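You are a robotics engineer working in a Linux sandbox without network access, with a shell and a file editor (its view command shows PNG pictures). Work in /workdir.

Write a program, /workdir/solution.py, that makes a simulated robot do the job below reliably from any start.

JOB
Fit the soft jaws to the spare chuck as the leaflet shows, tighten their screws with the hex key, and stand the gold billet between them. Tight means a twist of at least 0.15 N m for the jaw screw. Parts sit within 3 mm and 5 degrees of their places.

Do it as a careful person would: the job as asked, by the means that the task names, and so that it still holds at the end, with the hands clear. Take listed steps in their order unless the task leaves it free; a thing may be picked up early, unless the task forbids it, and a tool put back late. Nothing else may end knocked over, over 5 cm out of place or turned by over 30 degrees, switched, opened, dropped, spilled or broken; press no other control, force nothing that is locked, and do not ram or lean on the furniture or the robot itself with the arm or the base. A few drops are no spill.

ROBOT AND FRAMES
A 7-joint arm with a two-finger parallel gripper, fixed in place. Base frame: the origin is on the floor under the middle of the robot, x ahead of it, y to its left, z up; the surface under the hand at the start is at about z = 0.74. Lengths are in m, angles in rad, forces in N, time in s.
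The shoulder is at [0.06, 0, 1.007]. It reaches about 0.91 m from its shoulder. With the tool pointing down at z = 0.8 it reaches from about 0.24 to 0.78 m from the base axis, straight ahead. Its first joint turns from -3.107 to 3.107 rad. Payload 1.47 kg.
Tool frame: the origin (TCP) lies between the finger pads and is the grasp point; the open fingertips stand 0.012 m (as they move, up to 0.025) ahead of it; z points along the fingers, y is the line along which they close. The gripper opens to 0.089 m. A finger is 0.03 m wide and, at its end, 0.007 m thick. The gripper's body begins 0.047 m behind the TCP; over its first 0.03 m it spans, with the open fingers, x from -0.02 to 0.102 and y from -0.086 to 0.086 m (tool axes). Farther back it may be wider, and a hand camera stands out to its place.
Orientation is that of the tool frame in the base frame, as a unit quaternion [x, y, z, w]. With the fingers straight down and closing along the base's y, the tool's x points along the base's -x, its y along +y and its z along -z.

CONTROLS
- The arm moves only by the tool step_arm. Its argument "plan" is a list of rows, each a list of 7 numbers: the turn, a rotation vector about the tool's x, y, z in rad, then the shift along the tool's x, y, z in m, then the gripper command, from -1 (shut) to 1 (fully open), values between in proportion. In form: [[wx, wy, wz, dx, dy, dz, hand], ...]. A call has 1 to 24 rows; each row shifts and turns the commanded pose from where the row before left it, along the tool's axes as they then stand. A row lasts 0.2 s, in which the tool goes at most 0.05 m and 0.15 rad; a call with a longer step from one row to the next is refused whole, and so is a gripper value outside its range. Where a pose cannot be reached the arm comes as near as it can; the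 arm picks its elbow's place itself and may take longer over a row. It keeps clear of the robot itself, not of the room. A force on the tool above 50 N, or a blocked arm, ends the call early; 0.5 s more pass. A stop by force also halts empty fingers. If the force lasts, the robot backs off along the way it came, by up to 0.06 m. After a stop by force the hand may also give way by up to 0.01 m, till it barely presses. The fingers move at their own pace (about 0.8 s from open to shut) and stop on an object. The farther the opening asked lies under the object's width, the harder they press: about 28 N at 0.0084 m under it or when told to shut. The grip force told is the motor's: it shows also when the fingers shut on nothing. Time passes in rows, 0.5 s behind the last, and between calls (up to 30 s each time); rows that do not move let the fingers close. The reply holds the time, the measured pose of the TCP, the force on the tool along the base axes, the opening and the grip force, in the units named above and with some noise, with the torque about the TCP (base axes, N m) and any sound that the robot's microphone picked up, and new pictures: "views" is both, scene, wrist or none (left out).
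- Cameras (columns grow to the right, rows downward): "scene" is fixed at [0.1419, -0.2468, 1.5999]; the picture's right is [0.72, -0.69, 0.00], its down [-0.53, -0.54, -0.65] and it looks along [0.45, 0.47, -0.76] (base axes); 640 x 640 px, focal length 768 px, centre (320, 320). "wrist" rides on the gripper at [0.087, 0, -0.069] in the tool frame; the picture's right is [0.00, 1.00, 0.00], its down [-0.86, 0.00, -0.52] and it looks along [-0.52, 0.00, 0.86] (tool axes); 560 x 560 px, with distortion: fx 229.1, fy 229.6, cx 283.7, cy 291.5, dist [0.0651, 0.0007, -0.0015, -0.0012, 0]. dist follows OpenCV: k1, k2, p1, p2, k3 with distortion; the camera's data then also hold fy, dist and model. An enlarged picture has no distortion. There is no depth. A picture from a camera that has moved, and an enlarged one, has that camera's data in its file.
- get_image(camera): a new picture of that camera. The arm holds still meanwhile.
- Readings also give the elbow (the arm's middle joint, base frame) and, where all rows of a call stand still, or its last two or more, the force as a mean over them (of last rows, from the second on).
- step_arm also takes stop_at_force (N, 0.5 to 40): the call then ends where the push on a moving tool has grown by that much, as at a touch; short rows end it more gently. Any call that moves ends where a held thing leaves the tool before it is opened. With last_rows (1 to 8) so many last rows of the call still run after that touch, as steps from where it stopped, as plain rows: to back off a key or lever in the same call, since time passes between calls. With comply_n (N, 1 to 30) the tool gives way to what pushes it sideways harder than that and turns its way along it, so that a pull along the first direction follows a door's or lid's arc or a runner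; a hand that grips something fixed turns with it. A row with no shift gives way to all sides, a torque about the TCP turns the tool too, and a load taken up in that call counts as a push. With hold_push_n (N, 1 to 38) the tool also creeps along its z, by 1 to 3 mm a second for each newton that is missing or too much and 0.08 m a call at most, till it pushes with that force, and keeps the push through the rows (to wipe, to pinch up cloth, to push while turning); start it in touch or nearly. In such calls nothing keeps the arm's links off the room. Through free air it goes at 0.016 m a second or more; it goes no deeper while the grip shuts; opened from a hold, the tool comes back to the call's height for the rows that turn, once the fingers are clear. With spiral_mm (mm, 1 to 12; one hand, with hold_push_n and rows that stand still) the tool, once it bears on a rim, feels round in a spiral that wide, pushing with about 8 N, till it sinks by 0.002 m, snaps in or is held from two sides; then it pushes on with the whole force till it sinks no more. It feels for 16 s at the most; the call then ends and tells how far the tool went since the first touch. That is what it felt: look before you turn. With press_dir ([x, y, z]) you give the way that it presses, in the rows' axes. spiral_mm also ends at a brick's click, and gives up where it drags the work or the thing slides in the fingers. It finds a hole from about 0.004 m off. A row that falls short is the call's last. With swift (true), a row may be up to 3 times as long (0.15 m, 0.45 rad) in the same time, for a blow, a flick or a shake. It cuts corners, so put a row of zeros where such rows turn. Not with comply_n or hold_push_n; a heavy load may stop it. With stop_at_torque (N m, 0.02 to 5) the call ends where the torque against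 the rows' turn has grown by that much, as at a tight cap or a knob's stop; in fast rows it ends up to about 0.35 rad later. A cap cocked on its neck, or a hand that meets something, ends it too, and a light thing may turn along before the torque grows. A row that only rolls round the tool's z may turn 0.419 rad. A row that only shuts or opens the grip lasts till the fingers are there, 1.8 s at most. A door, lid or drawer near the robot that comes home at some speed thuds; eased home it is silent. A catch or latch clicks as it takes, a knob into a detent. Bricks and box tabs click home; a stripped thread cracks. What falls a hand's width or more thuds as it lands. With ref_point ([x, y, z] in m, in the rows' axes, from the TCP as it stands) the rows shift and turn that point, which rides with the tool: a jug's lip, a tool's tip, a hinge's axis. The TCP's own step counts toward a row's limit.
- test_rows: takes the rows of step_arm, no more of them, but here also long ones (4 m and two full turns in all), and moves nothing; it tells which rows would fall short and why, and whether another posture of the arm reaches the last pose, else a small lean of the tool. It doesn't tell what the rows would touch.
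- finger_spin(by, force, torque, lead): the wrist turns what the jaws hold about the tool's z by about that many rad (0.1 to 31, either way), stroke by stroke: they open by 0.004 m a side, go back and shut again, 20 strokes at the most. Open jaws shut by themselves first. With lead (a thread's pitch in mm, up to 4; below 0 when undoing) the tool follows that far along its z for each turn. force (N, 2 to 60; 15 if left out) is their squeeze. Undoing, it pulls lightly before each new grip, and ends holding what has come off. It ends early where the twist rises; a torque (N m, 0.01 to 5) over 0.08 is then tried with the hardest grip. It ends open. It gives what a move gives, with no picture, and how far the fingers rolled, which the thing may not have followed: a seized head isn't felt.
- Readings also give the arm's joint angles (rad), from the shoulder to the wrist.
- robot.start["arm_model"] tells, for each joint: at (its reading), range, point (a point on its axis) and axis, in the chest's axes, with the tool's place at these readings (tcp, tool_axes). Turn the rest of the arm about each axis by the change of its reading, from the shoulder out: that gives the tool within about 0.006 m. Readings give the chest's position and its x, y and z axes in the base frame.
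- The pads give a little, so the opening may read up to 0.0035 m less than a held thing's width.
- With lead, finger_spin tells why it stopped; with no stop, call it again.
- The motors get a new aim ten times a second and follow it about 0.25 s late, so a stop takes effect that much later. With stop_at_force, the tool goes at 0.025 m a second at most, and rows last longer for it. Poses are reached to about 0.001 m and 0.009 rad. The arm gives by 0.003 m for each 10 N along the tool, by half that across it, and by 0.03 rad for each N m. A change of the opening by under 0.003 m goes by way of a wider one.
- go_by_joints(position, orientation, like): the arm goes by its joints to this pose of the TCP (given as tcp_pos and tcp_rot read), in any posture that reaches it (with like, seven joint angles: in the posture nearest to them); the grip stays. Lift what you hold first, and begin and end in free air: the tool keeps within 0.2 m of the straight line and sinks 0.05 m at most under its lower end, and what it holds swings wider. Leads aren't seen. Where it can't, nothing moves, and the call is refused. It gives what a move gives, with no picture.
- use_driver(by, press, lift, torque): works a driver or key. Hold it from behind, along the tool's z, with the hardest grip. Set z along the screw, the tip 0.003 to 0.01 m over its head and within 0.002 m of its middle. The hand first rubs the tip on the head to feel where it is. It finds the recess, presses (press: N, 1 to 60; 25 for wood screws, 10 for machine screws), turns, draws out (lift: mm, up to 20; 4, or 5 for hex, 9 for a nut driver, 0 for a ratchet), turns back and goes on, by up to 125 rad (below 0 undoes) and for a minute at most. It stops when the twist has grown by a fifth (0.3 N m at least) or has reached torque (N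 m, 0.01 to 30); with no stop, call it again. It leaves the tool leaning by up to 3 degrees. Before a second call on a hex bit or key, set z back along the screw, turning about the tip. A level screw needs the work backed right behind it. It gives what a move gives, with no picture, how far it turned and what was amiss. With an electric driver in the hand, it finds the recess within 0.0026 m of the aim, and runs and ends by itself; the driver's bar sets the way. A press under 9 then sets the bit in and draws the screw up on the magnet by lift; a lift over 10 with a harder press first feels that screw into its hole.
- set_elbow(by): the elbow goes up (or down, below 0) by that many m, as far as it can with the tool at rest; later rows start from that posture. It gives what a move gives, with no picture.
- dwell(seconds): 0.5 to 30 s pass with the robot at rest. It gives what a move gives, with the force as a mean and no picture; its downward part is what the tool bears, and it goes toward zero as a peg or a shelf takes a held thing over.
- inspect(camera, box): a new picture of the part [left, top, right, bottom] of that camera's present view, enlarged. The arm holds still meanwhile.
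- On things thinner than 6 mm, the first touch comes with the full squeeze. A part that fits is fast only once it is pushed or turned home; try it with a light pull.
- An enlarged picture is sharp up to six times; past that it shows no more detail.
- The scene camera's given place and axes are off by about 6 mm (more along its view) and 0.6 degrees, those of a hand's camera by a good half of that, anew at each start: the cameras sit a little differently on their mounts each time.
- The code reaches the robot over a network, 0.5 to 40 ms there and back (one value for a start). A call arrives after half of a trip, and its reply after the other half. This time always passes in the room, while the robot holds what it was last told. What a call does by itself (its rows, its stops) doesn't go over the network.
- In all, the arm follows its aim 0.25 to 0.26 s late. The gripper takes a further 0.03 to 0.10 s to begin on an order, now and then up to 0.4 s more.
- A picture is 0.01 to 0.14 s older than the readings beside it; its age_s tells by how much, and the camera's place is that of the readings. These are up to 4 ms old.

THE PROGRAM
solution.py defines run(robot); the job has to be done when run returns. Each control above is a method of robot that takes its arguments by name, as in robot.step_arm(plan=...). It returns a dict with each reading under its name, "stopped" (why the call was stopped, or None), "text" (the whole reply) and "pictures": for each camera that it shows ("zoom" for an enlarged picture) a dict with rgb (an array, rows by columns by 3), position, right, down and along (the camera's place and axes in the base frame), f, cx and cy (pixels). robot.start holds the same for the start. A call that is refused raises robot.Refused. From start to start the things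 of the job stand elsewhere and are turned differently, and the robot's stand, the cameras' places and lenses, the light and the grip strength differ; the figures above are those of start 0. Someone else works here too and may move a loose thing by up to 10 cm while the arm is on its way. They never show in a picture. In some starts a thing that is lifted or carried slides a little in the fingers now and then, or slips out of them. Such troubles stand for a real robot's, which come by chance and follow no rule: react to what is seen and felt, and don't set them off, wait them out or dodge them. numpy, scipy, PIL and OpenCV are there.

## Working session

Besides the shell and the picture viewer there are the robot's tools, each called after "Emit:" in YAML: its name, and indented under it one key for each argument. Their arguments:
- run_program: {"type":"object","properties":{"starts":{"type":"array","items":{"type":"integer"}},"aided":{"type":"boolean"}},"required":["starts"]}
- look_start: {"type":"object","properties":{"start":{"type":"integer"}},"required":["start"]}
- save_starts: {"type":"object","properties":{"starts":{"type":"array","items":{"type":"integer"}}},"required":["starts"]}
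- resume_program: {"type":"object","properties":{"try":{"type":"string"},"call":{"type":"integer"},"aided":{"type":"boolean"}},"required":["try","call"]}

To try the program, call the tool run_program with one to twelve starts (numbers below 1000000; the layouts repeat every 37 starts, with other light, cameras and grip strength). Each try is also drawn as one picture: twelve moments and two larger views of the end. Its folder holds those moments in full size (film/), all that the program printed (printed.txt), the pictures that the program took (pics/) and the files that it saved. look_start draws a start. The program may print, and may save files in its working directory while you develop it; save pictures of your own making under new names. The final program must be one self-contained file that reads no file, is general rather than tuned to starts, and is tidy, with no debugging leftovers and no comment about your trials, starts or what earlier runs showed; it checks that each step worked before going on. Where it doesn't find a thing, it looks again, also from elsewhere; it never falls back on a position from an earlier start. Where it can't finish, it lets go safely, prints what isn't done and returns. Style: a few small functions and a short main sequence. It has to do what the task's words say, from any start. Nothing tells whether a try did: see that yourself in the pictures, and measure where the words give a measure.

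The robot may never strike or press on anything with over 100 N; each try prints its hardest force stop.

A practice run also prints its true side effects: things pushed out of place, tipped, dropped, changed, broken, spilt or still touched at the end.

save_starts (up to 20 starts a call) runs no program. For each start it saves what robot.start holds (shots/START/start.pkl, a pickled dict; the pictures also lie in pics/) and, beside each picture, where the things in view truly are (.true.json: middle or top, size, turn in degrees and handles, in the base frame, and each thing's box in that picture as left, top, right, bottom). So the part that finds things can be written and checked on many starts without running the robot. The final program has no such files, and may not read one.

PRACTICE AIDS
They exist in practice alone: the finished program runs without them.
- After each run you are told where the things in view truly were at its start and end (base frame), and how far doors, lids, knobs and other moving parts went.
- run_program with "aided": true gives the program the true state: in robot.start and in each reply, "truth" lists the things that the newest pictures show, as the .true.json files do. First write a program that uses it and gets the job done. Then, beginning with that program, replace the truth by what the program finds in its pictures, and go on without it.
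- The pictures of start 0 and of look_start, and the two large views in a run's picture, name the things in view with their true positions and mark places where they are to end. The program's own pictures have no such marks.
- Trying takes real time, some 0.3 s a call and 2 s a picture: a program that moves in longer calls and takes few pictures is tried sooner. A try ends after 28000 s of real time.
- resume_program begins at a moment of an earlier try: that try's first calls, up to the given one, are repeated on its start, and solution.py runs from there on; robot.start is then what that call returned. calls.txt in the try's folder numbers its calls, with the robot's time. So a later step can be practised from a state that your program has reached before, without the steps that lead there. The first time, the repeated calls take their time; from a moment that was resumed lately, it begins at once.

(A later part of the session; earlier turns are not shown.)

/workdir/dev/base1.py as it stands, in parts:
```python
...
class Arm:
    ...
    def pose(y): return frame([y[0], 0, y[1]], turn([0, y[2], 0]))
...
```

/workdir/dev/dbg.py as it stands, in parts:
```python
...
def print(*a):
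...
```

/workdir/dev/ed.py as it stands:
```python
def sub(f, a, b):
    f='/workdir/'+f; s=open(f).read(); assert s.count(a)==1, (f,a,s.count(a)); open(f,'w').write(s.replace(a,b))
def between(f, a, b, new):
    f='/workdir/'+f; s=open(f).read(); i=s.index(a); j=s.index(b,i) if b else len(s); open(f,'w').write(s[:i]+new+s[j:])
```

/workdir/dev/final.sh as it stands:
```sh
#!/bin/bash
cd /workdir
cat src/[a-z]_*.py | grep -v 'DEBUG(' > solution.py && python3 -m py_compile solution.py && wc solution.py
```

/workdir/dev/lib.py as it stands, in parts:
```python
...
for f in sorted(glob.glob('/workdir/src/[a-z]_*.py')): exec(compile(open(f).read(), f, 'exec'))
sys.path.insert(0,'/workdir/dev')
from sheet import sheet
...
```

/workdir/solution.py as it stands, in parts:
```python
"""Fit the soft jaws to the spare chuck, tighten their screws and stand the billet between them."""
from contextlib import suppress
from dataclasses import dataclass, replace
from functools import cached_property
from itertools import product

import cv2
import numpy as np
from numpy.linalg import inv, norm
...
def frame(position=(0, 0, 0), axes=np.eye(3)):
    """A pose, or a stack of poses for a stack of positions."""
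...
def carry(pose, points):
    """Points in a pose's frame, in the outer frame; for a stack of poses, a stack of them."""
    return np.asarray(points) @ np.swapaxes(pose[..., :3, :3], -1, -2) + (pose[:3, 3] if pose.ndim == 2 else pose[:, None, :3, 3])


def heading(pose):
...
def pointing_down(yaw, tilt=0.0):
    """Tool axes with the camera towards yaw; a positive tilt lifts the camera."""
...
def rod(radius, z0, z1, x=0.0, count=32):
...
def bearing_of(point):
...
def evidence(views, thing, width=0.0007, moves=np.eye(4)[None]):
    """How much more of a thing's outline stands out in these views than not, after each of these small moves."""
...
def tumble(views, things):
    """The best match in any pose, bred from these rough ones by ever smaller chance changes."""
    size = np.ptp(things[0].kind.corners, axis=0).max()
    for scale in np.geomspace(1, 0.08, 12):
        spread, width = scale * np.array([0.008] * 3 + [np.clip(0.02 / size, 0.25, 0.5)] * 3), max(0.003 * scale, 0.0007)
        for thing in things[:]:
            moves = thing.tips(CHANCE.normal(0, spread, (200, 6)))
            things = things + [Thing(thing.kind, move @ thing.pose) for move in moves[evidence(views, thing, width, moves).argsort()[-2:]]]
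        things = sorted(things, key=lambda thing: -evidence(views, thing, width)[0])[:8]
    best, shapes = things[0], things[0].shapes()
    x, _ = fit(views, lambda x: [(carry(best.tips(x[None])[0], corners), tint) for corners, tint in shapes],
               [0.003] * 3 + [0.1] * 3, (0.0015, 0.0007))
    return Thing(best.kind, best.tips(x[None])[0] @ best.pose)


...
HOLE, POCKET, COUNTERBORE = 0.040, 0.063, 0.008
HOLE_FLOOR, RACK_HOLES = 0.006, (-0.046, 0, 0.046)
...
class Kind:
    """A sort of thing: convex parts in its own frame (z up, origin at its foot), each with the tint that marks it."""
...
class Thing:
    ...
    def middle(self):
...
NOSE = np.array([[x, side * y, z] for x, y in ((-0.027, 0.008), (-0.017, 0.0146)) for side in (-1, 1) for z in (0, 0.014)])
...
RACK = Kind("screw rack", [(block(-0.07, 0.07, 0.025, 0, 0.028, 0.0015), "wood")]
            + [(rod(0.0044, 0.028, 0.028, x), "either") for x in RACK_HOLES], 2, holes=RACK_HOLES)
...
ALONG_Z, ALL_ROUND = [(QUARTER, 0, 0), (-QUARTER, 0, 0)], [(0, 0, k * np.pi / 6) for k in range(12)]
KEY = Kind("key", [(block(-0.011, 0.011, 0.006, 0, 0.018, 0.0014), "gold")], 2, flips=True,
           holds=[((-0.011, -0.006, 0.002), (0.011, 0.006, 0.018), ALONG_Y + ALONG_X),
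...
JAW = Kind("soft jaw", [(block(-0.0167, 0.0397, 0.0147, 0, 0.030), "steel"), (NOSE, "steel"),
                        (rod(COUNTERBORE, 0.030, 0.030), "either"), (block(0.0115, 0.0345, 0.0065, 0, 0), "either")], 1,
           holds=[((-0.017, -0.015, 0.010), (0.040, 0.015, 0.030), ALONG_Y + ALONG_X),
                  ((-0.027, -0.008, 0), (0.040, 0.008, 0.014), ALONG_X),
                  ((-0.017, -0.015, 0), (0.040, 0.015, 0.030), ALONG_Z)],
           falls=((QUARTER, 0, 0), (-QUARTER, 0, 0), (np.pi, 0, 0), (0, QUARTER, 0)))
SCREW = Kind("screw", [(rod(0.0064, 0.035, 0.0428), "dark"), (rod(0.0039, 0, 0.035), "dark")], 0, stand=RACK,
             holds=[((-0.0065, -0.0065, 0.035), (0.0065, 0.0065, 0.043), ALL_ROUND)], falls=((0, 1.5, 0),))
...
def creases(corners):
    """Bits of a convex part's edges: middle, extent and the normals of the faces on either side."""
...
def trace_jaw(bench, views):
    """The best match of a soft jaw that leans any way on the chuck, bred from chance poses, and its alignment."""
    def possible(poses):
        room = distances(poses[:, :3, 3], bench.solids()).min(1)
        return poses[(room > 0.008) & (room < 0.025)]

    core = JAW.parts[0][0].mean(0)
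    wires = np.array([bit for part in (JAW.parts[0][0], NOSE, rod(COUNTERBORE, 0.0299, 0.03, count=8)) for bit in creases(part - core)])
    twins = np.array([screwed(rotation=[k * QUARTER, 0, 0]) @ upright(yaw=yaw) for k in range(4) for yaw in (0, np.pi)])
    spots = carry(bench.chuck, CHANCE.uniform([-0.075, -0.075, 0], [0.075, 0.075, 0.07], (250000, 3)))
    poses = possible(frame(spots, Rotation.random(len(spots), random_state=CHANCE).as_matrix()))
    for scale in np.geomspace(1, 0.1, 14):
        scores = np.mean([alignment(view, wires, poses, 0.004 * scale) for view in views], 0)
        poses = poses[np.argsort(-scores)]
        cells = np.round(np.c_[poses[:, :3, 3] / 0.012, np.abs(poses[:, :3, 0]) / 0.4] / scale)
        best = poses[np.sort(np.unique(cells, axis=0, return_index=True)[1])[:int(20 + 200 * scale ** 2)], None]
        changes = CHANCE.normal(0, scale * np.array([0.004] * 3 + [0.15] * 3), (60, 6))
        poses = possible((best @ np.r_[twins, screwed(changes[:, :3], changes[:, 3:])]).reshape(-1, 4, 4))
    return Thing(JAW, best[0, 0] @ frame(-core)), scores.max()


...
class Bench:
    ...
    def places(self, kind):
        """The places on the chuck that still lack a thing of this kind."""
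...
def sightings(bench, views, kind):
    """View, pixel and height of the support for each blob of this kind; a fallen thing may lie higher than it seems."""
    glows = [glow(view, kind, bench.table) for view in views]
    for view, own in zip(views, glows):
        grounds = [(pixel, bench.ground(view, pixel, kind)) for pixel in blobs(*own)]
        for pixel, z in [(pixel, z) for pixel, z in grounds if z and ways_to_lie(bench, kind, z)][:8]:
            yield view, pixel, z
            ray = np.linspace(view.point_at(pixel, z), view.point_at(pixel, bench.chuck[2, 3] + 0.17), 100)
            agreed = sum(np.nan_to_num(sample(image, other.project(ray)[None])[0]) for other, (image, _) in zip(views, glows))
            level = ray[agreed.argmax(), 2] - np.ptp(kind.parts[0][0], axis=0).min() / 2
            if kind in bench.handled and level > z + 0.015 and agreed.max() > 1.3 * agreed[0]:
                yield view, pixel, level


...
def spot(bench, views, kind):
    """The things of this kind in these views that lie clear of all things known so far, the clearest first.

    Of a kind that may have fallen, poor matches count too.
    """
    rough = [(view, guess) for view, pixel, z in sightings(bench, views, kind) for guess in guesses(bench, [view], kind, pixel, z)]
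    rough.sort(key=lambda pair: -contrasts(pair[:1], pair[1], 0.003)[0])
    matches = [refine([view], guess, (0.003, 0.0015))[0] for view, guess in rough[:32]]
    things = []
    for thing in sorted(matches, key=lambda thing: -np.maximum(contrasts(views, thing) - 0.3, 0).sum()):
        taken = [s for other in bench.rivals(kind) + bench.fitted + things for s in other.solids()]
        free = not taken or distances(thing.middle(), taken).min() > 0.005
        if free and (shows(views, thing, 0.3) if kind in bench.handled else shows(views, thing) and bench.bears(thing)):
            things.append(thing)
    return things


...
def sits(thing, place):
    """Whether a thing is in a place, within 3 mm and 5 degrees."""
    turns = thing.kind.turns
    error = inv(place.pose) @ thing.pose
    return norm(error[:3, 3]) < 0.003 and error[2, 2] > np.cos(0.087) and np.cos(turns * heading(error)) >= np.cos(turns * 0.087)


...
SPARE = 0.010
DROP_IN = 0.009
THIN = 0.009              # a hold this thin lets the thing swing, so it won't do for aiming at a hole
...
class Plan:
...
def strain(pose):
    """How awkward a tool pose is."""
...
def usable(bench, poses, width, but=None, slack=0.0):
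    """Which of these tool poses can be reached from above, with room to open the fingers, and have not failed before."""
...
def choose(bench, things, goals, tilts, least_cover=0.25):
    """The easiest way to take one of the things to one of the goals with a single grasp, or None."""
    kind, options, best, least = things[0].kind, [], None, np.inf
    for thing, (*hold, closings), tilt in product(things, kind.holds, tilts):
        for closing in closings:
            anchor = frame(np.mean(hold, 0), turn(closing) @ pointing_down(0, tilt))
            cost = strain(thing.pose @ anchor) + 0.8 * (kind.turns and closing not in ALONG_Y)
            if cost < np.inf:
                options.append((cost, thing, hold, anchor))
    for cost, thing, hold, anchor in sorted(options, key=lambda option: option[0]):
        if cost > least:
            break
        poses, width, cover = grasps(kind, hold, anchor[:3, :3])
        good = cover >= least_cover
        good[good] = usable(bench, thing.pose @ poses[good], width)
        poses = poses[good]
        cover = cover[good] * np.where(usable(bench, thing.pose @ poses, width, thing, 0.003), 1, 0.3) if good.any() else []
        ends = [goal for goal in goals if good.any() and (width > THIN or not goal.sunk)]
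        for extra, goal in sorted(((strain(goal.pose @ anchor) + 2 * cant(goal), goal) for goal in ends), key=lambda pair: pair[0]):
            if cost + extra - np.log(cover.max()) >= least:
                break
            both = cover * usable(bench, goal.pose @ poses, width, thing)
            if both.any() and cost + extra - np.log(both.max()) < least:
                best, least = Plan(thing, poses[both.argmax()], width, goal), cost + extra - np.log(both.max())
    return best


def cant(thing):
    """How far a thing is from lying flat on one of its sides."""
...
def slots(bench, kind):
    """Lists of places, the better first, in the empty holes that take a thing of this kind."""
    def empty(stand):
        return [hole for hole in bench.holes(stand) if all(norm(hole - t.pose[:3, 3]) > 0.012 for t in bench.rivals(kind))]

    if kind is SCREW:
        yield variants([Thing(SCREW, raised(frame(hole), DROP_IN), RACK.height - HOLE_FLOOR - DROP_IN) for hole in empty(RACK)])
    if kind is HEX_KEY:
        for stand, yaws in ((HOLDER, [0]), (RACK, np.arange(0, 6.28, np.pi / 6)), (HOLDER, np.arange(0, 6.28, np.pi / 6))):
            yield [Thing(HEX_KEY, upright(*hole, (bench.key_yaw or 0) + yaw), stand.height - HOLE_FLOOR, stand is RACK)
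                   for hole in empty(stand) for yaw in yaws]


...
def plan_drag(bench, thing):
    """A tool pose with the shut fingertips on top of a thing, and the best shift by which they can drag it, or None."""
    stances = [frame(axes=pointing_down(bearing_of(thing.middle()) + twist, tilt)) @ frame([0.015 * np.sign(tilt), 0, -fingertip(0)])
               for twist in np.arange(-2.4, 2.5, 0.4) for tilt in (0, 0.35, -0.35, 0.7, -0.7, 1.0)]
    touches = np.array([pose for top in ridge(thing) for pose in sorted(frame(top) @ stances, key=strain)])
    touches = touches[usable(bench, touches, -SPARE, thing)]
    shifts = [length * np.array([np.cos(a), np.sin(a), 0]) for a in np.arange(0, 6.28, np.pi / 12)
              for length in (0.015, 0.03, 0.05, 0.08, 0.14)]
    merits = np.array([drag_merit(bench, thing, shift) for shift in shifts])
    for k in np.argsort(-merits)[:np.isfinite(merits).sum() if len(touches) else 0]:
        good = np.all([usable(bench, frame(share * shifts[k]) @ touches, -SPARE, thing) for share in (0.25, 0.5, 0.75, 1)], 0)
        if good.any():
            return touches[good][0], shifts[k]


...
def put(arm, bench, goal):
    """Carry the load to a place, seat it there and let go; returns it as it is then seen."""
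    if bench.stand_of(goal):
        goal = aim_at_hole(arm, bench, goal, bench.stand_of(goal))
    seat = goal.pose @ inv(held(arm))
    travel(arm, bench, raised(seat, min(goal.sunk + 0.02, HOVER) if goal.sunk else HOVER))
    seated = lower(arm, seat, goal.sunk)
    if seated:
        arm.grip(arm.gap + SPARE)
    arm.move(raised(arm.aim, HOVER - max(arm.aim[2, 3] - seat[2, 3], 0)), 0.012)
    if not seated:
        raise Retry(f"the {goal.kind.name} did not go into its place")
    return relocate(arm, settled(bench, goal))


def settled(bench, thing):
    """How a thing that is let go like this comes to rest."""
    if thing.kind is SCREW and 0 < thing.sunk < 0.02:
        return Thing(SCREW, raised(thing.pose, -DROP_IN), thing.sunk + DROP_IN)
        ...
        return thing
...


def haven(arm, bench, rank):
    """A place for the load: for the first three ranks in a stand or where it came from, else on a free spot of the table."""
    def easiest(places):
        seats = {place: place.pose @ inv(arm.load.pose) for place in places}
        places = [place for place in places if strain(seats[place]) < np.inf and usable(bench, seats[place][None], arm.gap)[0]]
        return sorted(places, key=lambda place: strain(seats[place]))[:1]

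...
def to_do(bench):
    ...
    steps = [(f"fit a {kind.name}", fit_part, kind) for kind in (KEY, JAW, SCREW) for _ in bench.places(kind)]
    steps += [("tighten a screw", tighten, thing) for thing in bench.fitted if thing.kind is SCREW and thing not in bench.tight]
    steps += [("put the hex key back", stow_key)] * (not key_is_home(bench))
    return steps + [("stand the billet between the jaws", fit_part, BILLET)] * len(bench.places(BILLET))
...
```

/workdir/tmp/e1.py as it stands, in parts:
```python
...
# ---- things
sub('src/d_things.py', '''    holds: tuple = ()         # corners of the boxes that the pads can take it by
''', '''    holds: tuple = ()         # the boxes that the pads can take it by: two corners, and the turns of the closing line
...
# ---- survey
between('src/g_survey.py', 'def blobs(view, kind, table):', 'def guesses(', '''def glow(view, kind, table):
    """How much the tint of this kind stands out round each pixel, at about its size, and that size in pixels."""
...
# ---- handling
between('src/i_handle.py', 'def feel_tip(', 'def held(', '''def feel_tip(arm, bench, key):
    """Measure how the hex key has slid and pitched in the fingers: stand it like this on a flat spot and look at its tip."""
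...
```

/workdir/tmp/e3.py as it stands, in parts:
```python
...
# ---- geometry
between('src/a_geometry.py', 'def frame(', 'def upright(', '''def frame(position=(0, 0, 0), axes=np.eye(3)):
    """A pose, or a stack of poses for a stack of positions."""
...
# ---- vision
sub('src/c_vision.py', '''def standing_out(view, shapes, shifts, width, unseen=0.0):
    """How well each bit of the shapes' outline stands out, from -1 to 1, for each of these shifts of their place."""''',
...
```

```bash
cd /workdir/dev; cat > /tmp/e.py <<'EOF'
import sys; sys.path.insert(0,'/workdir/dev')
from ed import *
def S(f,a,b): sub(f'src/{f}.py',a,b)
S('a_geometry','''"""Fit the soft jaws to the spare chuck, tighten their screws and stand the billet between them."""
''','''"""Fit the soft jaws to the spare chuck, tighten their screws and stand the billet between them.

The things are found by laying the outlines of their shapes on the hand camera's pictures. In the leaflet's order,
the drive keys, soft jaws and screws are seated by touch and checked by sight, each screw is run down with the hex key
until the twist rises, the hex key goes back to its holder, and the billet is stood on the jaws' steps. Whatever has
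moved or fallen is looked for and taken up anew. The main sequence is at the end of the file.
"""
''')
S('a_geometry','''    return np.asarray(points) @ np.swapaxes(pose[..., :3, :3], -1, -2) + (pose[:3, 3] if pose.ndim == 2 else pose[:, None, :3, 3])
''','''    origin = pose[:3, 3] if pose.ndim == 2 else pose[:, None, :3, 3]
    return np.asarray(points) @ np.swapaxes(pose[..., :3, :3], -1, -2) + origin
''')
S('c_vision','''            things = things + [Thing(thing.kind, move @ thing.pose) for move in moves[evidence(views, thing, width, moves).argsort()[-2:]]]
''','''            moves = moves[evidence(views, thing, width, moves).argsort()[-2:]]
            things = things + [Thing(thing.kind, move @ thing.pose) for move in moves]
''')
S('e_edges','''    wires = np.array([bit for part in (JAW.parts[0][0], NOSE, rod(COUNTERBORE, 0.0299, 0.03, count=8)) for bit in creases(part - core)])
''','''    parts = JAW.parts[0][0], NOSE, rod(COUNTERBORE, 0.0299, 0.03, count=8)
    wires = np.array([bit for part in parts for bit in creases(part - core)])
''')
S('g_survey','''[0]) for other, (image, _) in zip(views, glows))''','''[0])
                         for other, (image, _) in zip(views, glows))''')
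S('g_survey','''in sightings(bench, views, kind) for guess in''','''in sightings(bench, views, kind)
             for guess in''')
S('g_survey','''    return norm(error[:3, 3]) < 0.003 and error[2, 2] > np.cos(0.087) and np.cos(turns * heading(error)) >= np.cos(turns * 0.087)
''','''    return (norm(error[:3, 3]) < 0.003 and error[2, 2] > np.cos(0.087)
            and np.cos(turns * heading(error)) >= np.cos(turns * 0.087))
''')
S('h_plan','''        ends = [goal for goal in goals if good.any() and (width > THIN or not goal.sunk)]
        for extra, goal in sorted(((strain(goal.pose @ anchor) + 2 * cant(goal), goal) for goal in ends), key=lambda pair: pair[0]):
''','''        ends = [(strain(goal.pose @ anchor) + 2 * cant(goal), goal)
                for goal in goals if good.any() and (width > THIN or not goal.sunk)]
        for extra, goal in sorted(ends, key=lambda end: end[0]):
''')
S('h_plan','''RACK.height - HOLE_FLOOR - DROP_IN) for hole in empty(RACK)])''','''RACK.height - HOLE_FLOOR - DROP_IN)
                        for hole in empty(RACK)])''')
S('h_plan','''    stances = [frame(axes=pointing_down(bearing_of(thing.middle()) + twist, tilt)) @''','''    bearing = bearing_of(thing.middle())
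    stances = [frame(axes=pointing_down(bearing + twist, tilt)) @''')
S('h_plan','''-SPARE, thing) for share in (0.25, 0.5, 0.75, 1)], 0)''','''-SPARE, thing)
                       for share in (0.25, 0.5, 0.75, 1)], 0)''')
S('i_handle','''else on a free spot of the table."""
    def easiest''','''else on the bare table."""
    def easiest''')
S('i_handle','''        places = [place for place in places if strain(seats[place]) < np.inf and usable(bench, seats[place][None], arm.gap)[0]]
''','''        places = [place for place, seat in seats.items() if strain(seat) < np.inf and usable(bench, seat[None], arm.gap)[0]]
''')
S('i_handle','settled(bench, goal)','settled(goal)'); S('i_handle','def settled(bench, thing)','def settled(thing)')
S('j_job','''    steps += [("tighten a screw", tighten, thing) for thing in bench.fitted if thing.kind is SCREW and thing not in bench.tight]
''','''    screws = [thing for thing in bench.fitted + bench.places(SCREW) if thing.kind is SCREW]
    steps += [("tighten a screw", tighten, screw) for screw in screws if screw not in bench.tight]
''')
S('d_things','KEY = Kind("key",','KEY = Kind("drive key",')
EOF
python3 /tmp/e.py; echo "KN['key']=KEY" >> lib.py; ./final.sh; sed -n '/^# -* the job/,$p' ../solution.py | tail -62; python3 -c "
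import sys; sys.path.insert(0,'/workdir'); import solution; print('import ok')"; cp ../solution.py ../tmp/final_a.py
```

```text
 1604 10027 79570 solution.py
    return any(thing.kind is HEX_KEY and thing.sunk and not thing.wobbly for thing in bench.loose)


def stow_key(arm, bench):
    """Return the hex key to its holder, by way of the rack if the holder is too far for the hand as it holds the key."""
    if arm.load:
        put_down(arm, bench)
    if not key_is_home(bench):
        place = take(arm, bench, HEX_KEY, lambda keys: choose(bench, keys, next(slots(bench, HEX_KEY)), ALL_TILTS))
        bench.loose.append(put(arm, bench, place))


def to_do(bench):
    """What is still to be done, in its order: words, step and arguments."""
    steps = [(f"fit a {kind.name}", fit_part, kind) for kind in (KEY, JAW, SCREW) for _ in bench.places(kind)]
    screws = [thing for thing in bench.fitted + bench.places(SCREW) if thing.kind is SCREW]
    steps += [("tighten a screw", tighten, screw) for screw in screws if screw not in bench.tight]
    steps += [("put the hex key back", stow_key)] * (not key_is_home(bench))
    return steps + [("stand the billet between the jaws", fit_part, BILLET)] * len(bench.places(BILLET))


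def work(arm, bench):
    """Do the steps one by one; after a mishap, look over the bench anew and free the hand before going on."""
    mishaps, known = 0, False
    while to_do(bench) and mishaps < PATIENCE:
        try:
            if not known:
                if arm.load:
                    put_down(arm, bench)
                withdraw(arm, bench)
                survey(arm, bench)
                known = True
            else:
                _, step, *arguments = to_do(bench)[0]
                step(arm, bench, *arguments)
                mishaps = 0
        except (Retry, ValueError, arm.robot.Refused) as mishap:
            print(f"{mishap}; looking again")
            mishaps, known = mishaps + 1, False


def let_go(arm, bench):
    """Set down whatever is still held, as a last resort right under the hand, and lift the hand clear."""
    with suppress(Retry, ValueError, arm.robot.Refused):
        if arm.load:
            put_down(arm, bench)
    if arm.load:
        arm.move(raised(arm.aim, -0.4), stop_at_force=4)
        arm.grip(arm.gap + SPARE)
    withdraw(arm, bench)


def run(robot):
    arm = Arm(robot)
    chuck = find_chuck(arm)
    if not chuck:
        print("Nothing is done: the chuck was not found.")
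        return
    bench = Bench(chuck)
    work(arm, bench)
    let_go(arm, bench)
    print("Not done: " + ", ".join(words for words, *_ in to_do(bench)) if to_do(bench) else "Done.")
import ok
```

Emit:
run_program:
  starts: [1012,1013,1015,1016,1017,1018,1020,1021,1023,1025,1026,1028]

```text
start 1012: the program ran to its end; ended at 1270 s after 832 calls; force stops 0; side effects: none; picture: runs/041_start1012/film.png
truly, at the start (base frame, m): brass drive key middle [0.535, 0.339, 0.749], turned -6.0 degrees; soft jaw middle [0.678, 0.353, 0.755], turned 11.0 degrees; brass drive key middle [0.607, 0.391, 0.749], turned -32.0 degrees; soft jaw middle [0.695, 0.423, 0.755], turned -13.0 degrees; brass drive key middle [0.487, 0.357, 0.749], turned 28.0 degrees; soft jaw middle [0.616, 0.527, 0.755], turned -27.0 degrees; anodized setting billet middle [0.691, -0.003, 0.77], turned -53.0 degrees; jaw screw middle [0.526, 0.022, 0.767], turned -115.0 degrees; jaw screw middle [0.506, -0.02, 0.767], turned -115.0 degrees; jaw screw middle [0.487, -0.062, 0.767], turned -115.0 degrees; screw rack middle [0.506, -0.02, 0.754], turned -115.0 degrees; red-handled hex key middle [0.688, -0.112, 0.804], turned -75.0 degrees
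truly, at the end (base frame, m): soft jaw middle [0.687, 0.17, 0.835], turned 0.0 degrees; soft jaw middle [0.617, 0.211, 0.835], turned 120.0 degrees; soft jaw middle [0.617, 0.13, 0.835], turned -119.0 degrees; anodized setting billet middle [0.639, 0.17, 0.864], turned -56.0 degrees; jaw screw middle [0.68, 0.17, 0.832], turned -118.0 degrees; jaw screw middle [0.62, 0.136, 0.832], turned -135.0 degrees; jaw screw middle [0.62, 0.205, 0.832], turned -88.0 degrees; red-handled hex key middle [0.687, -0.112, 0.804], turned -76.0 degrees; screw rack middle [0.506, -0.02, 0.754], turned -115.0 degrees; key holder middle [0.688, -0.112, 0.76], turned -75.0 degrees
Done.

start 1013: the program ran to its end; ended at 1311 s after 871 calls; force stops 0; side effects: none; picture: runs/041_start1013/film.png
truly, at the start (base frame, m): brass drive key middle [0.481, -0.541, 0.749], turned -126.0 degrees; soft jaw middle [0.42, -0.632, 0.755], turned 71.0 degrees; brass drive key middle [0.388, -0.38, 0.749], turned -72.0 degrees; soft jaw middle [0.507, -0.615, 0.755], turned 6.0 degrees; brass drive key middle [0.565, -0.476, 0.749], turned -103.0 degrees; soft jaw middle [0.657, -0.603, 0.755], turned 128.0 degrees; anodized setting billet middle [0.044, -0.651, 0.77], turned -161.0 degrees; jaw screw middle [0.089, -0.46, 0.767], turned -164.0 degrees; jaw screw middle [0.045, -0.473, 0.767], turned -164.0 degrees; jaw screw middle [0.001, -0.485, 0.767], turned -164.0 degrees
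truly, at the end (base frame, m): soft jaw middle [0.229, -0.516, 0.835], turned 150.0 degrees; soft jaw middle [0.27, -0.587, 0.835], turned -90.0 degrees; soft jaw middle [0.311, -0.517, 0.835], turned 30.0 degrees; anodized setting billet middle [0.269, -0.54, 0.864], turned -141.0 degrees; jaw screw middle [0.27, -0.58, 0.832], turned -145.0 degrees; jaw screw middle [0.305, -0.52, 0.832], turned -144.0 degrees; jaw screw middle [0.235, -0.52, 0.832], turned -93.0 degrees; red-handled hex key middle [-0.105, -0.505, 0.804], turned -171.0 degrees; screw rack middle [0.045, -0.472, 0.754], turned -164.0 degrees; key holder middle [-0.105, -0.505, 0.76], turned -171.0 degrees
Done.

start 1015: the program ran to its end; ended at 1256 s after 834 calls; force stops 0; side effects: none; picture: runs/041_start1015/film.png
truly, at the start (base frame, m): brass drive key middle [0.423, 0.084, 0.749], turned -32.0 degrees; soft jaw middle [0.615, 0.183, 0.755], turned 10.0 degrees; brass drive key middle [0.442, 0.174, 0.749], turned 35.0 degrees; soft jaw middle [0.706, 0.135, 0.755], turned 142.0 degrees; brass drive key middle [0.598, 0.257, 0.749], turned 45.0 degrees; soft jaw middle [0.695, 0.32, 0.755], turned -108.0 degrees; anodized setting billet middle [0.69, -0.225, 0.77], turned 78.0 degrees; jaw screw middle [0.446, -0.146, 0.767], turned -83.0 degrees; jaw screw middle [0.451, -0.191, 0.767], turned -83.0 degrees; jaw screw middle [0.457, -0.237, 0.767], turned -83.0 degrees
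truly, at the end (base frame, m): soft jaw middle [0.637, 0.02, 0.835], turned 0.0 degrees; soft jaw middle [0.566, 0.06, 0.835], turned 120.0 degrees; soft jaw middle [0.567, -0.02, 0.835], turned -120.0 degrees; anodized setting billet middle [0.59, 0.02, 0.864], turned 106.0 degrees; jaw screw middle [0.63, 0.02, 0.832], turned -71.0 degrees; jaw screw middle [0.57, -0.014, 0.832], turned -66.0 degrees; jaw screw middle [0.57, 0.055, 0.832], turned -55.0 degrees; screw rack middle [0.451, -0.191, 0.754], turned -83.0 degrees
Done.

start 1016: the program ran to its end; ended at 1545 s after 988 calls; force stops 0; side effects: none; picture: runs/041_start1016/film.png
truly, at the start (base frame, m): brass drive key middle [0.465, 0.398, 0.749], turned 8.0 degrees; soft jaw middle [0.601, 0.466, 0.755], turned -17.0 degrees; brass drive key middle [0.582, 0.556, 0.749], turned 2.0 degrees; soft jaw middle [0.672, 0.547, 0.755], turned 4.0 degrees; brass drive key middle [0.414, 0.545, 0.749], turned 43.0 degrees; soft jaw middle [0.621, 0.648, 0.755], turned -10.0 degrees; anodized setting billet middle [0.64, 0.058, 0.77], turned -85.0 degrees; jaw screw middle [0.501, 0.071, 0.767], turned -93.0 degrees; jaw screw middle [0.499, 0.025, 0.767], turned -93.0 degrees; jaw screw middle [0.497, -0.021, 0.767], turned -93.0 degrees; red-handled hex key middle [0.553, -0.14, 0.804], turned -98.0 degrees; screw rack middle [0.499, 0.025, 0.754], turned -93.0 degrees; key holder middle [0.553, -0.14, 0.76], turned -98.0 degrees
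truly, at the end (base frame, m): soft jaw middle [0.637, 0.27, 0.835], turned 0.0 degrees; soft jaw middle [0.567, 0.23, 0.835], turned -120.0 degrees; soft jaw middle [0.567, 0.311, 0.835], turned 120.0 degrees; anodized setting billet middle [0.59, 0.27, 0.864], turned -57.0 degrees; jaw screw middle [0.57, 0.305, 0.832], turned -89.0 degrees; jaw screw middle [0.57, 0.236, 0.832], turned -69.0 degrees; jaw screw middle [0.63, 0.27, 0.832], turned -75.0 degrees; red-handled hex key middle [0.55, -0.139, 0.804], turned -97.0 degrees; screw rack middle [0.499, 0.024, 0.754], turned -93.0 degrees; key holder middle [0.551, -0.139, 0.76], turned -98.0 degrees
the drive key is not where it should be; looking again
Done.

start 1017: the program ran to its end; ended at 1518 s after 980 calls; force stops 0; side effects: none; picture: runs/041_start1017/film.png
truly, at the start (base frame, m): brass drive key middle [0.552, 0.394, 0.749], turned 21.0 degrees; soft jaw middle [0.655, 0.41, 0.755], turned 96.0 degrees; brass drive key middle [0.439, 0.403, 0.749], turned 85.0 degrees; soft jaw middle [0.618, 0.489, 0.755], turned -14.0 degrees; brass drive key middle [0.502, 0.503, 0.749], turned -28.0 degrees; soft jaw middle [0.594, 0.571, 0.755], turned 0.0 degrees; anodized setting billet middle [0.636, 0.02, 0.77], turned 84.0 degrees; jaw screw middle [0.448, 0.127, 0.767], turned -55.0 degrees; jaw screw middle [0.474, 0.089, 0.767], turned -55.0 degrees; jaw screw middle [0.501, 0.052, 0.767], turned -55.0 degrees; screw rack middle [0.474, 0.089, 0.754], turned -55.0 degrees; red-handled hex key middle [0.714, -0.042, 0.804], turned -90.0 degrees; key holder middle [0.714, -0.042, 0.76], turned -90.0 degrees; leaflet middle [0.817, 0.245, 0.873], turned -88.0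 degrees
truly, at the end (base frame, m): soft jaw middle [0.636, 0.22, 0.835], turned 1.0 degrees; soft jaw middle [0.567, 0.261, 0.835], turned 120.0 degrees; soft jaw middle [0.567, 0.18, 0.835], turned -120.0 degrees; anodized setting billet middle [0.59, 0.221, 0.864], turned 79.0 degrees; jaw screw middle [0.57, 0.186, 0.832], turned -84.0 degrees; jaw screw middle [0.57, 0.255, 0.832], turned -29.0 degrees; jaw screw middle [0.63, 0.22, 0.832], turned -12.0 degrees; red-handled hex key middle [0.713, -0.04, 0.804], turned -90.0 degrees; screw rack middle [0.474, 0.089, 0.754], turned -55.0 degrees; key holder middle [0.714, -0.041, 0.76], turned -90.0 degrees
stopped in row 20: the held thing left the tool; the commanded pose is now the measured one; looking again
Done.

start 1018: the program ran to its end; ended at 1705 s after 1175 calls; force stops 0; side effects: none; picture: runs/041_start1018/film.png
truly, at the start (base frame, m): brass drive key middle [0.497, 0.419, 0.749], turned 177.0 degrees; soft jaw middle [0.63, 0.399, 0.755], turned 10.0 degrees; brass drive key middle [0.632, 0.483, 0.749], turned -37.0 degrees; soft jaw middle [0.723, 0.398, 0.755], turned -39.0 degrees; brass drive key middle [0.481, 0.493, 0.749], turned 13.0 degrees; soft jaw middle [0.745, 0.471, 0.755], turned -3.0 degrees; anodized setting billet middle [0.723, 0.04, 0.77], turned -90.0 degrees; jaw screw middle [0.622, 0.026, 0.767], turned -111.0 degrees; jaw screw middle [0.606, -0.017, 0.767], turned -111.0 degrees; jaw screw middle [0.59, -0.06, 0.767], turned -111.0 degrees; screw rack middle [0.606, -0.017, 0.754], turned -111.0 degrees; red-handled hex key middle [0.737, -0.074, 0.804], turned -129.0 degrees
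truly, at the end (base frame, m): soft jaw middle [0.637, 0.22, 0.835], turned 0.0 degrees; soft jaw middle [0.567, 0.18, 0.835], turned -120.0 degrees; soft jaw middle [0.567, 0.261, 0.835], turned 120.0 degrees; anodized setting billet middle [0.59, 0.221, 0.864], turned -60.0 degrees; jaw screw middle [0.57, 0.255, 0.832], turned -91.0 degrees; jaw screw middle [0.63, 0.22, 0.832], turned -98.0 degrees; jaw screw middle [0.57, 0.186, 0.832], turned -91.0 degrees; screw rack middle [0.606, -0.017, 0.754], turned -111.0 degrees; red-handled hex key middle [0.737, -0.074, 0.804], turned -128.0 degrees; key holder middle [0.737, -0.074, 0.76], turned -129.0 degrees
the drive key did not come up; looking again
stopped in row 10: the held thing left the tool; the commanded pose is now the measured one; looking again
the fingers did not close on the drive key; looking again
Done.

start 1020: the program ran to its end; ended at 1674 s after 1136 calls; force stops 0; side effects: none; picture: runs/041_start1020/film.png
truly, at the start (base frame, m): brass drive key middle [0.43, -0.463, 0.749], turned -94.0 degrees; soft jaw middle [0.438, -0.648, 0.755], turned -50.0 degrees; brass drive key middle [0.51, -0.495, 0.749], turned -136.0 degrees; soft jaw middle [0.511, -0.607, 0.755], turned -87.0 degrees; brass drive key middle [0.454, -0.547, 0.749], turned 86.0 degrees; soft jaw middle [0.589, -0.583, 0.755], turned -60.0 degrees; anodized setting billet middle [0.08, -0.661, 0.77], turned 177.0 degrees; jaw screw middle [0.066, -0.551, 0.767], turned 149.0 degrees; jaw screw middle [0.026, -0.528, 0.767], turned 149.0 degrees; jaw screw middle [-0.013, -0.504, 0.767], turned 149.0 degrees; screw rack middle [0.026, -0.528, 0.754], turned 149.0 degrees
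truly, at the end (base frame, m): soft jaw middle [0.271, -0.587, 0.835], turned -91.0 degrees; soft jaw middle [0.311, -0.517, 0.835], turned 31.0 degrees; soft jaw middle [0.229, -0.516, 0.835], turned 150.0 degrees; anodized setting billet middle [0.271, -0.54, 0.864], turned -160.0 degrees; jaw screw middle [0.305, -0.52, 0.832], turned 159.0 degrees; jaw screw middle [0.27, -0.58, 0.832], turned 158.0 degrees; jaw screw middle [0.235, -0.52, 0.832], turned 164.0 degrees; screw rack middle [0.026, -0.528, 0.754], turned 149.0 degrees; red-handled hex key middle [-0.103, -0.626, 0.804], turned -173.0 degrees; key holder middle [-0.105, -0.626, 0.76], turned -173.0 degrees
stopped in row 3: the held thing left the tool; the commanded pose is now the measured one; looking again
the fingers did not close on the drive key; looking again
stopped in row 21: the held thing left the tool; the commanded pose is now the measured one; looking again
Done.

start 1021: the program ran to its end; ended at 1383 s after 910 calls; force stops 0; side effects: none; picture: runs/041_start1021/film.png
truly, at the start (base frame, m): brass drive key middle [0.491, 0.253, 0.749], turned -32.0 degrees; soft jaw middle [0.757, 0.299, 0.755], turned -12.0 degrees; brass drive key middle [0.649, 0.369, 0.749], turned 143.0 degrees; soft jaw middle [0.733, 0.386, 0.755], turned 169.0 degrees; brass drive key middle [0.564, 0.457, 0.749], turned 27.0 degrees; soft jaw middle [0.68, 0.451, 0.755], turned -17.0 degrees; anodized setting billet middle [0.716, -0.115, 0.77], turned -116.0 degrees; jaw screw middle [0.503, -0.04, 0.767], turned -110.0 degrees; jaw screw middle [0.487, -0.083, 0.767], turned -110.0 degrees; jaw screw middle [0.471, -0.126, 0.767], turned -110.0 degrees; screw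 rack middle [0.487, -0.083, 0.754], turned -110.0 degrees
truly, at the end (base frame, m): soft jaw middle [0.686, 0.121, 0.835], turned 0.0 degrees; soft jaw middle [0.617, 0.08, 0.835], turned -120.0 degrees; soft jaw middle [0.617, 0.16, 0.835], turned 120.0 degrees; anodized setting billet middle [0.639, 0.12, 0.864], turned -113.0 degrees; jaw screw middle [0.62, 0.086, 0.832], turned -114.0 degrees; jaw screw middle [0.62, 0.155, 0.832], turned -69.0 degrees; jaw screw middle [0.68, 0.12, 0.832], turned -95.0 degrees; screw rack middle [0.487, -0.083, 0.754], turned -110.0 degrees; red-handled hex key middle [0.704, -0.25, 0.804], turned -73.0 degrees
Done.

start 1023: the program ran to its end; ended at 1330 s after 860 calls; force stops 0; side effects: none; picture: runs/041_start1023/film.png
truly, at the start (base frame, m): brass drive key middle [0.464, -0.467, 0.749], turned -84.0 degrees; soft jaw middle [0.437, -0.624, 0.755], turned -104.0 degrees; brass drive key middle [0.434, -0.377, 0.749], turned -116.0 degrees; soft jaw middle [0.438, -0.54, 0.755], turned -178.0 degrees; brass drive key middle [0.587, -0.555, 0.749], turned -50.0 degrees; soft jaw middle [0.567, -0.67, 0.755], turned -62.0 degrees; anodized setting billet middle [0.101, -0.583, 0.77], turned -54.0 degrees; jaw screw middle [0.088, -0.441, 0.767], turned -168.0 degrees; jaw screw middle [0.043, -0.45, 0.767], turned -168.0 degrees; jaw screw middle [-0.002, -0.46, 0.767], turned -168.0 degrees; screw rack middle [0.043, -0.45, 0.754], turned -168.0 degrees; red-handled hex key middle [-0.124, -0.528, 0.804], turned 152.0 degrees
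truly, at the end (base frame, m): soft jaw middle [0.271, -0.586, 0.835], turned -90.0 degrees; soft jaw middle [0.229, -0.517, 0.835], turned 150.0 degrees; soft jaw middle [0.31, -0.517, 0.835], turned 30.0 degrees; anodized setting billet middle [0.27, -0.539, 0.864], turned -24.0 degrees; jaw screw middle [0.27, -0.58, 0.832], turned -149.0 degrees; jaw screw middle [0.305, -0.52, 0.832], turned -141.0 degrees; jaw screw middle [0.235, -0.52, 0.832], turned -148.0 degrees; red-handled hex key middle [-0.123, -0.529, 0.804], turned 152.0 degrees; screw rack middle [0.043, -0.45, 0.754], turned -168.0 degrees; key holder middle [-0.123, -0.529, 0.76], turned 152.0 degrees
Done.

start 1025: the program ran to its end; ended at 1486 s after 962 calls; force stops 0; side effects: none; picture: runs/041_start1025/film.png
truly, at the start (base frame, m): brass drive key middle [0.44, 0.272, 0.749], turned -10.0 degrees; soft jaw middle [0.665, 0.346, 0.755], turned 129.0 degrees; brass drive key middle [0.53, 0.362, 0.749], turned -148.0 degrees; soft jaw middle [0.732, 0.44, 0.755], turned 14.0 degrees; brass drive key middle [0.597, 0.362, 0.749], turned 16.0 degrees; soft jaw middle [0.627, 0.479, 0.755], turned 6.0 degrees; anodized setting billet middle [0.648, -0.034, 0.77], turned -9.0 degrees; jaw screw middle [0.42, 0.091, 0.767], turned -62.0 degrees; jaw screw middle [0.442, 0.051, 0.767], turned -62.0 degrees; jaw screw middle [0.463, 0.01, 0.767], turned -62.0 degrees; screw rack middle [0.442, 0.051, 0.754], turned -62.0 degrees; red-handled hex key middle [0.524, -0.227, 0.804], turned -120.0 degrees
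truly, at the end (base frame, m): soft jaw middle [0.566, 0.131, 0.835], turned -120.0 degrees; soft jaw middle [0.567, 0.211, 0.835], turned 120.0 degrees; soft jaw middle [0.637, 0.17, 0.835], turned 1.0 degrees; anodized setting billet middle [0.59, 0.171, 0.864], turned 23.0 degrees; jaw screw middle [0.57, 0.136, 0.832], turned -111.0 degrees; jaw screw middle [0.63, 0.17, 0.832], turned -45.0 degrees; jaw screw middle [0.57, 0.205, 0.832], turned -45.0 degrees; red-handled hex key middle [0.524, -0.226, 0.804], turned -120.0 degrees; screw rack middle [0.441, 0.051, 0.754], turned -62.0 degrees; key holder middle [0.524, -0.227, 0.76], turned -120.0 degrees
the drive key is not where it should be; looking again
the fingers met something on the way to the soft jaw; looking again
Done.

start 1026: the program ran to its end; ended at 1409 s after 922 calls; force stops 0; side effects: none; picture: runs/041_start1026/film.png
truly, at the start (base frame, m): brass drive key middle [0.469, -0.491, 0.749], turned -80.0 degrees; soft jaw middle [0.489, -0.573, 0.755], turned -119.0 degrees; brass drive key middle [0.532, -0.508, 0.749], turned -109.0 degrees; soft jaw middle [0.572, -0.625, 0.755], turned -75.0 degrees; brass drive key middle [0.661, -0.535, 0.749], turned -47.0 degrees; soft jaw middle [0.646, -0.614, 0.755], turned -89.0 degrees; anodized setting billet middle [0.148, -0.585, 0.77], turned 46.0 degrees; jaw screw middle [0.119, -0.387, 0.767], turned -146.0 degrees; jaw screw middle [0.081, -0.413, 0.767], turned -146.0 degrees; jaw screw middle [0.043, -0.439, 0.767], turned -146.0 degrees; red-handled hex key middle [-0.002, -0.634, 0.804], turned -142.0 degrees; screw rack middle [0.081, -0.413, 0.754], turned -146.0 degrees; key holder middle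 [-0.002, -0.634, 0.76], turned -142.0 degrees
truly, at the end (base frame, m): soft jaw middle [0.32, -0.587, 0.835], turned -90.0 degrees; soft jaw middle [0.361, -0.517, 0.835], turned 30.0 degrees; soft jaw middle [0.279, -0.517, 0.835], turned 150.0 degrees; anodized setting billet middle [0.32, -0.54, 0.864], turned 61.0 degrees; jaw screw middle [0.285, -0.52, 0.832], turned -125.0 degrees; jaw screw middle [0.355, -0.52, 0.832], turned -130.0 degrees; jaw screw middle [0.32, -0.58, 0.832], turned -133.0 degrees; red-handled hex key middle [-0.006, -0.636, 0.804], turned -142.0 degrees; screw rack middle [0.081, -0.413, 0.754], turned -146.0 degrees; key holder middle [-0.005, -0.635, 0.76], turned -142.0 degrees
Done.

start 1028: the program ran to its end; ended at 1249 s after 790 calls; force stops 0; side effects: none; picture: runs/041_start1028/film.png
truly, at the start (base frame, m): brass drive key middle [0.426, 0.365, 0.749], turned -24.0 degrees; soft jaw middle [0.607, 0.385, 0.755], turned -2.0 degrees; brass drive key middle [0.6, 0.452, 0.749], turned -123.0 degrees; soft jaw middle [0.706, 0.447, 0.755], turned -30.0 degrees; brass drive key middle [0.541, 0.486, 0.749], turned 25.0 degrees; soft jaw middle [0.495, 0.589, 0.755], turned 18.0 degrees; anodized setting billet middle [0.704, 0.039, 0.77], turned -118.0 degrees; jaw screw middle [0.521, 0.028, 0.767], turned -71.0 degrees; jaw screw middle [0.536, -0.016, 0.767], turned -71.0 degrees; jaw screw middle [0.551, -0.059, 0.767], turned -71.0 degrees
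truly, at the end (base frame, m): soft jaw middle [0.637, 0.221, 0.835], turned 0.0 degrees; soft jaw middle [0.567, 0.181, 0.835], turned -120.0 degrees; soft jaw middle [0.566, 0.261, 0.835], turned 120.0 degrees; anodized setting billet middle [0.59, 0.221, 0.864], turned -89.0 degrees; jaw screw middle [0.57, 0.255, 0.832], turned -57.0 degrees; jaw screw middle [0.63, 0.22, 0.832], turned -64.0 degrees; jaw screw middle [0.57, 0.186, 0.832], turned 6.0 degrees; red-handled hex key middle [0.636, -0.095, 0.804], turned -82.0 degrees; screw rack middle [0.536, -0.016, 0.754], turned -71.0 degrees; key holder middle [0.635, -0.094, 0.76], turned -82.0 degrees
Done.
```

```bash
cd /workdir; cmp solution.py tmp/final_a.py && echo same; wc -l solution.py; ls runs | tail -15; ls runs/041_start1015* | head -30; ls runs/041_start1015*/film
```

```text
same
1604 solution.py
039_start80
039_start84
040_start60
041_start1012
041_start1013
041_start1015
041_start1016
041_start1017
041_start1018
041_start1020
041_start1021
041_start1023
041_start1025
041_start1026
041_start1028
calls.txt
film
film.png
pics
printed.txt
solution.py
00_0s.png
01_46s.png
02_86s.png
03_141s.png
04_197s.png
05_303s.png
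06_414s.png
07_610s.png
08_715s.png
09_886s.png
10_1037s.png
11_1256s.png
```

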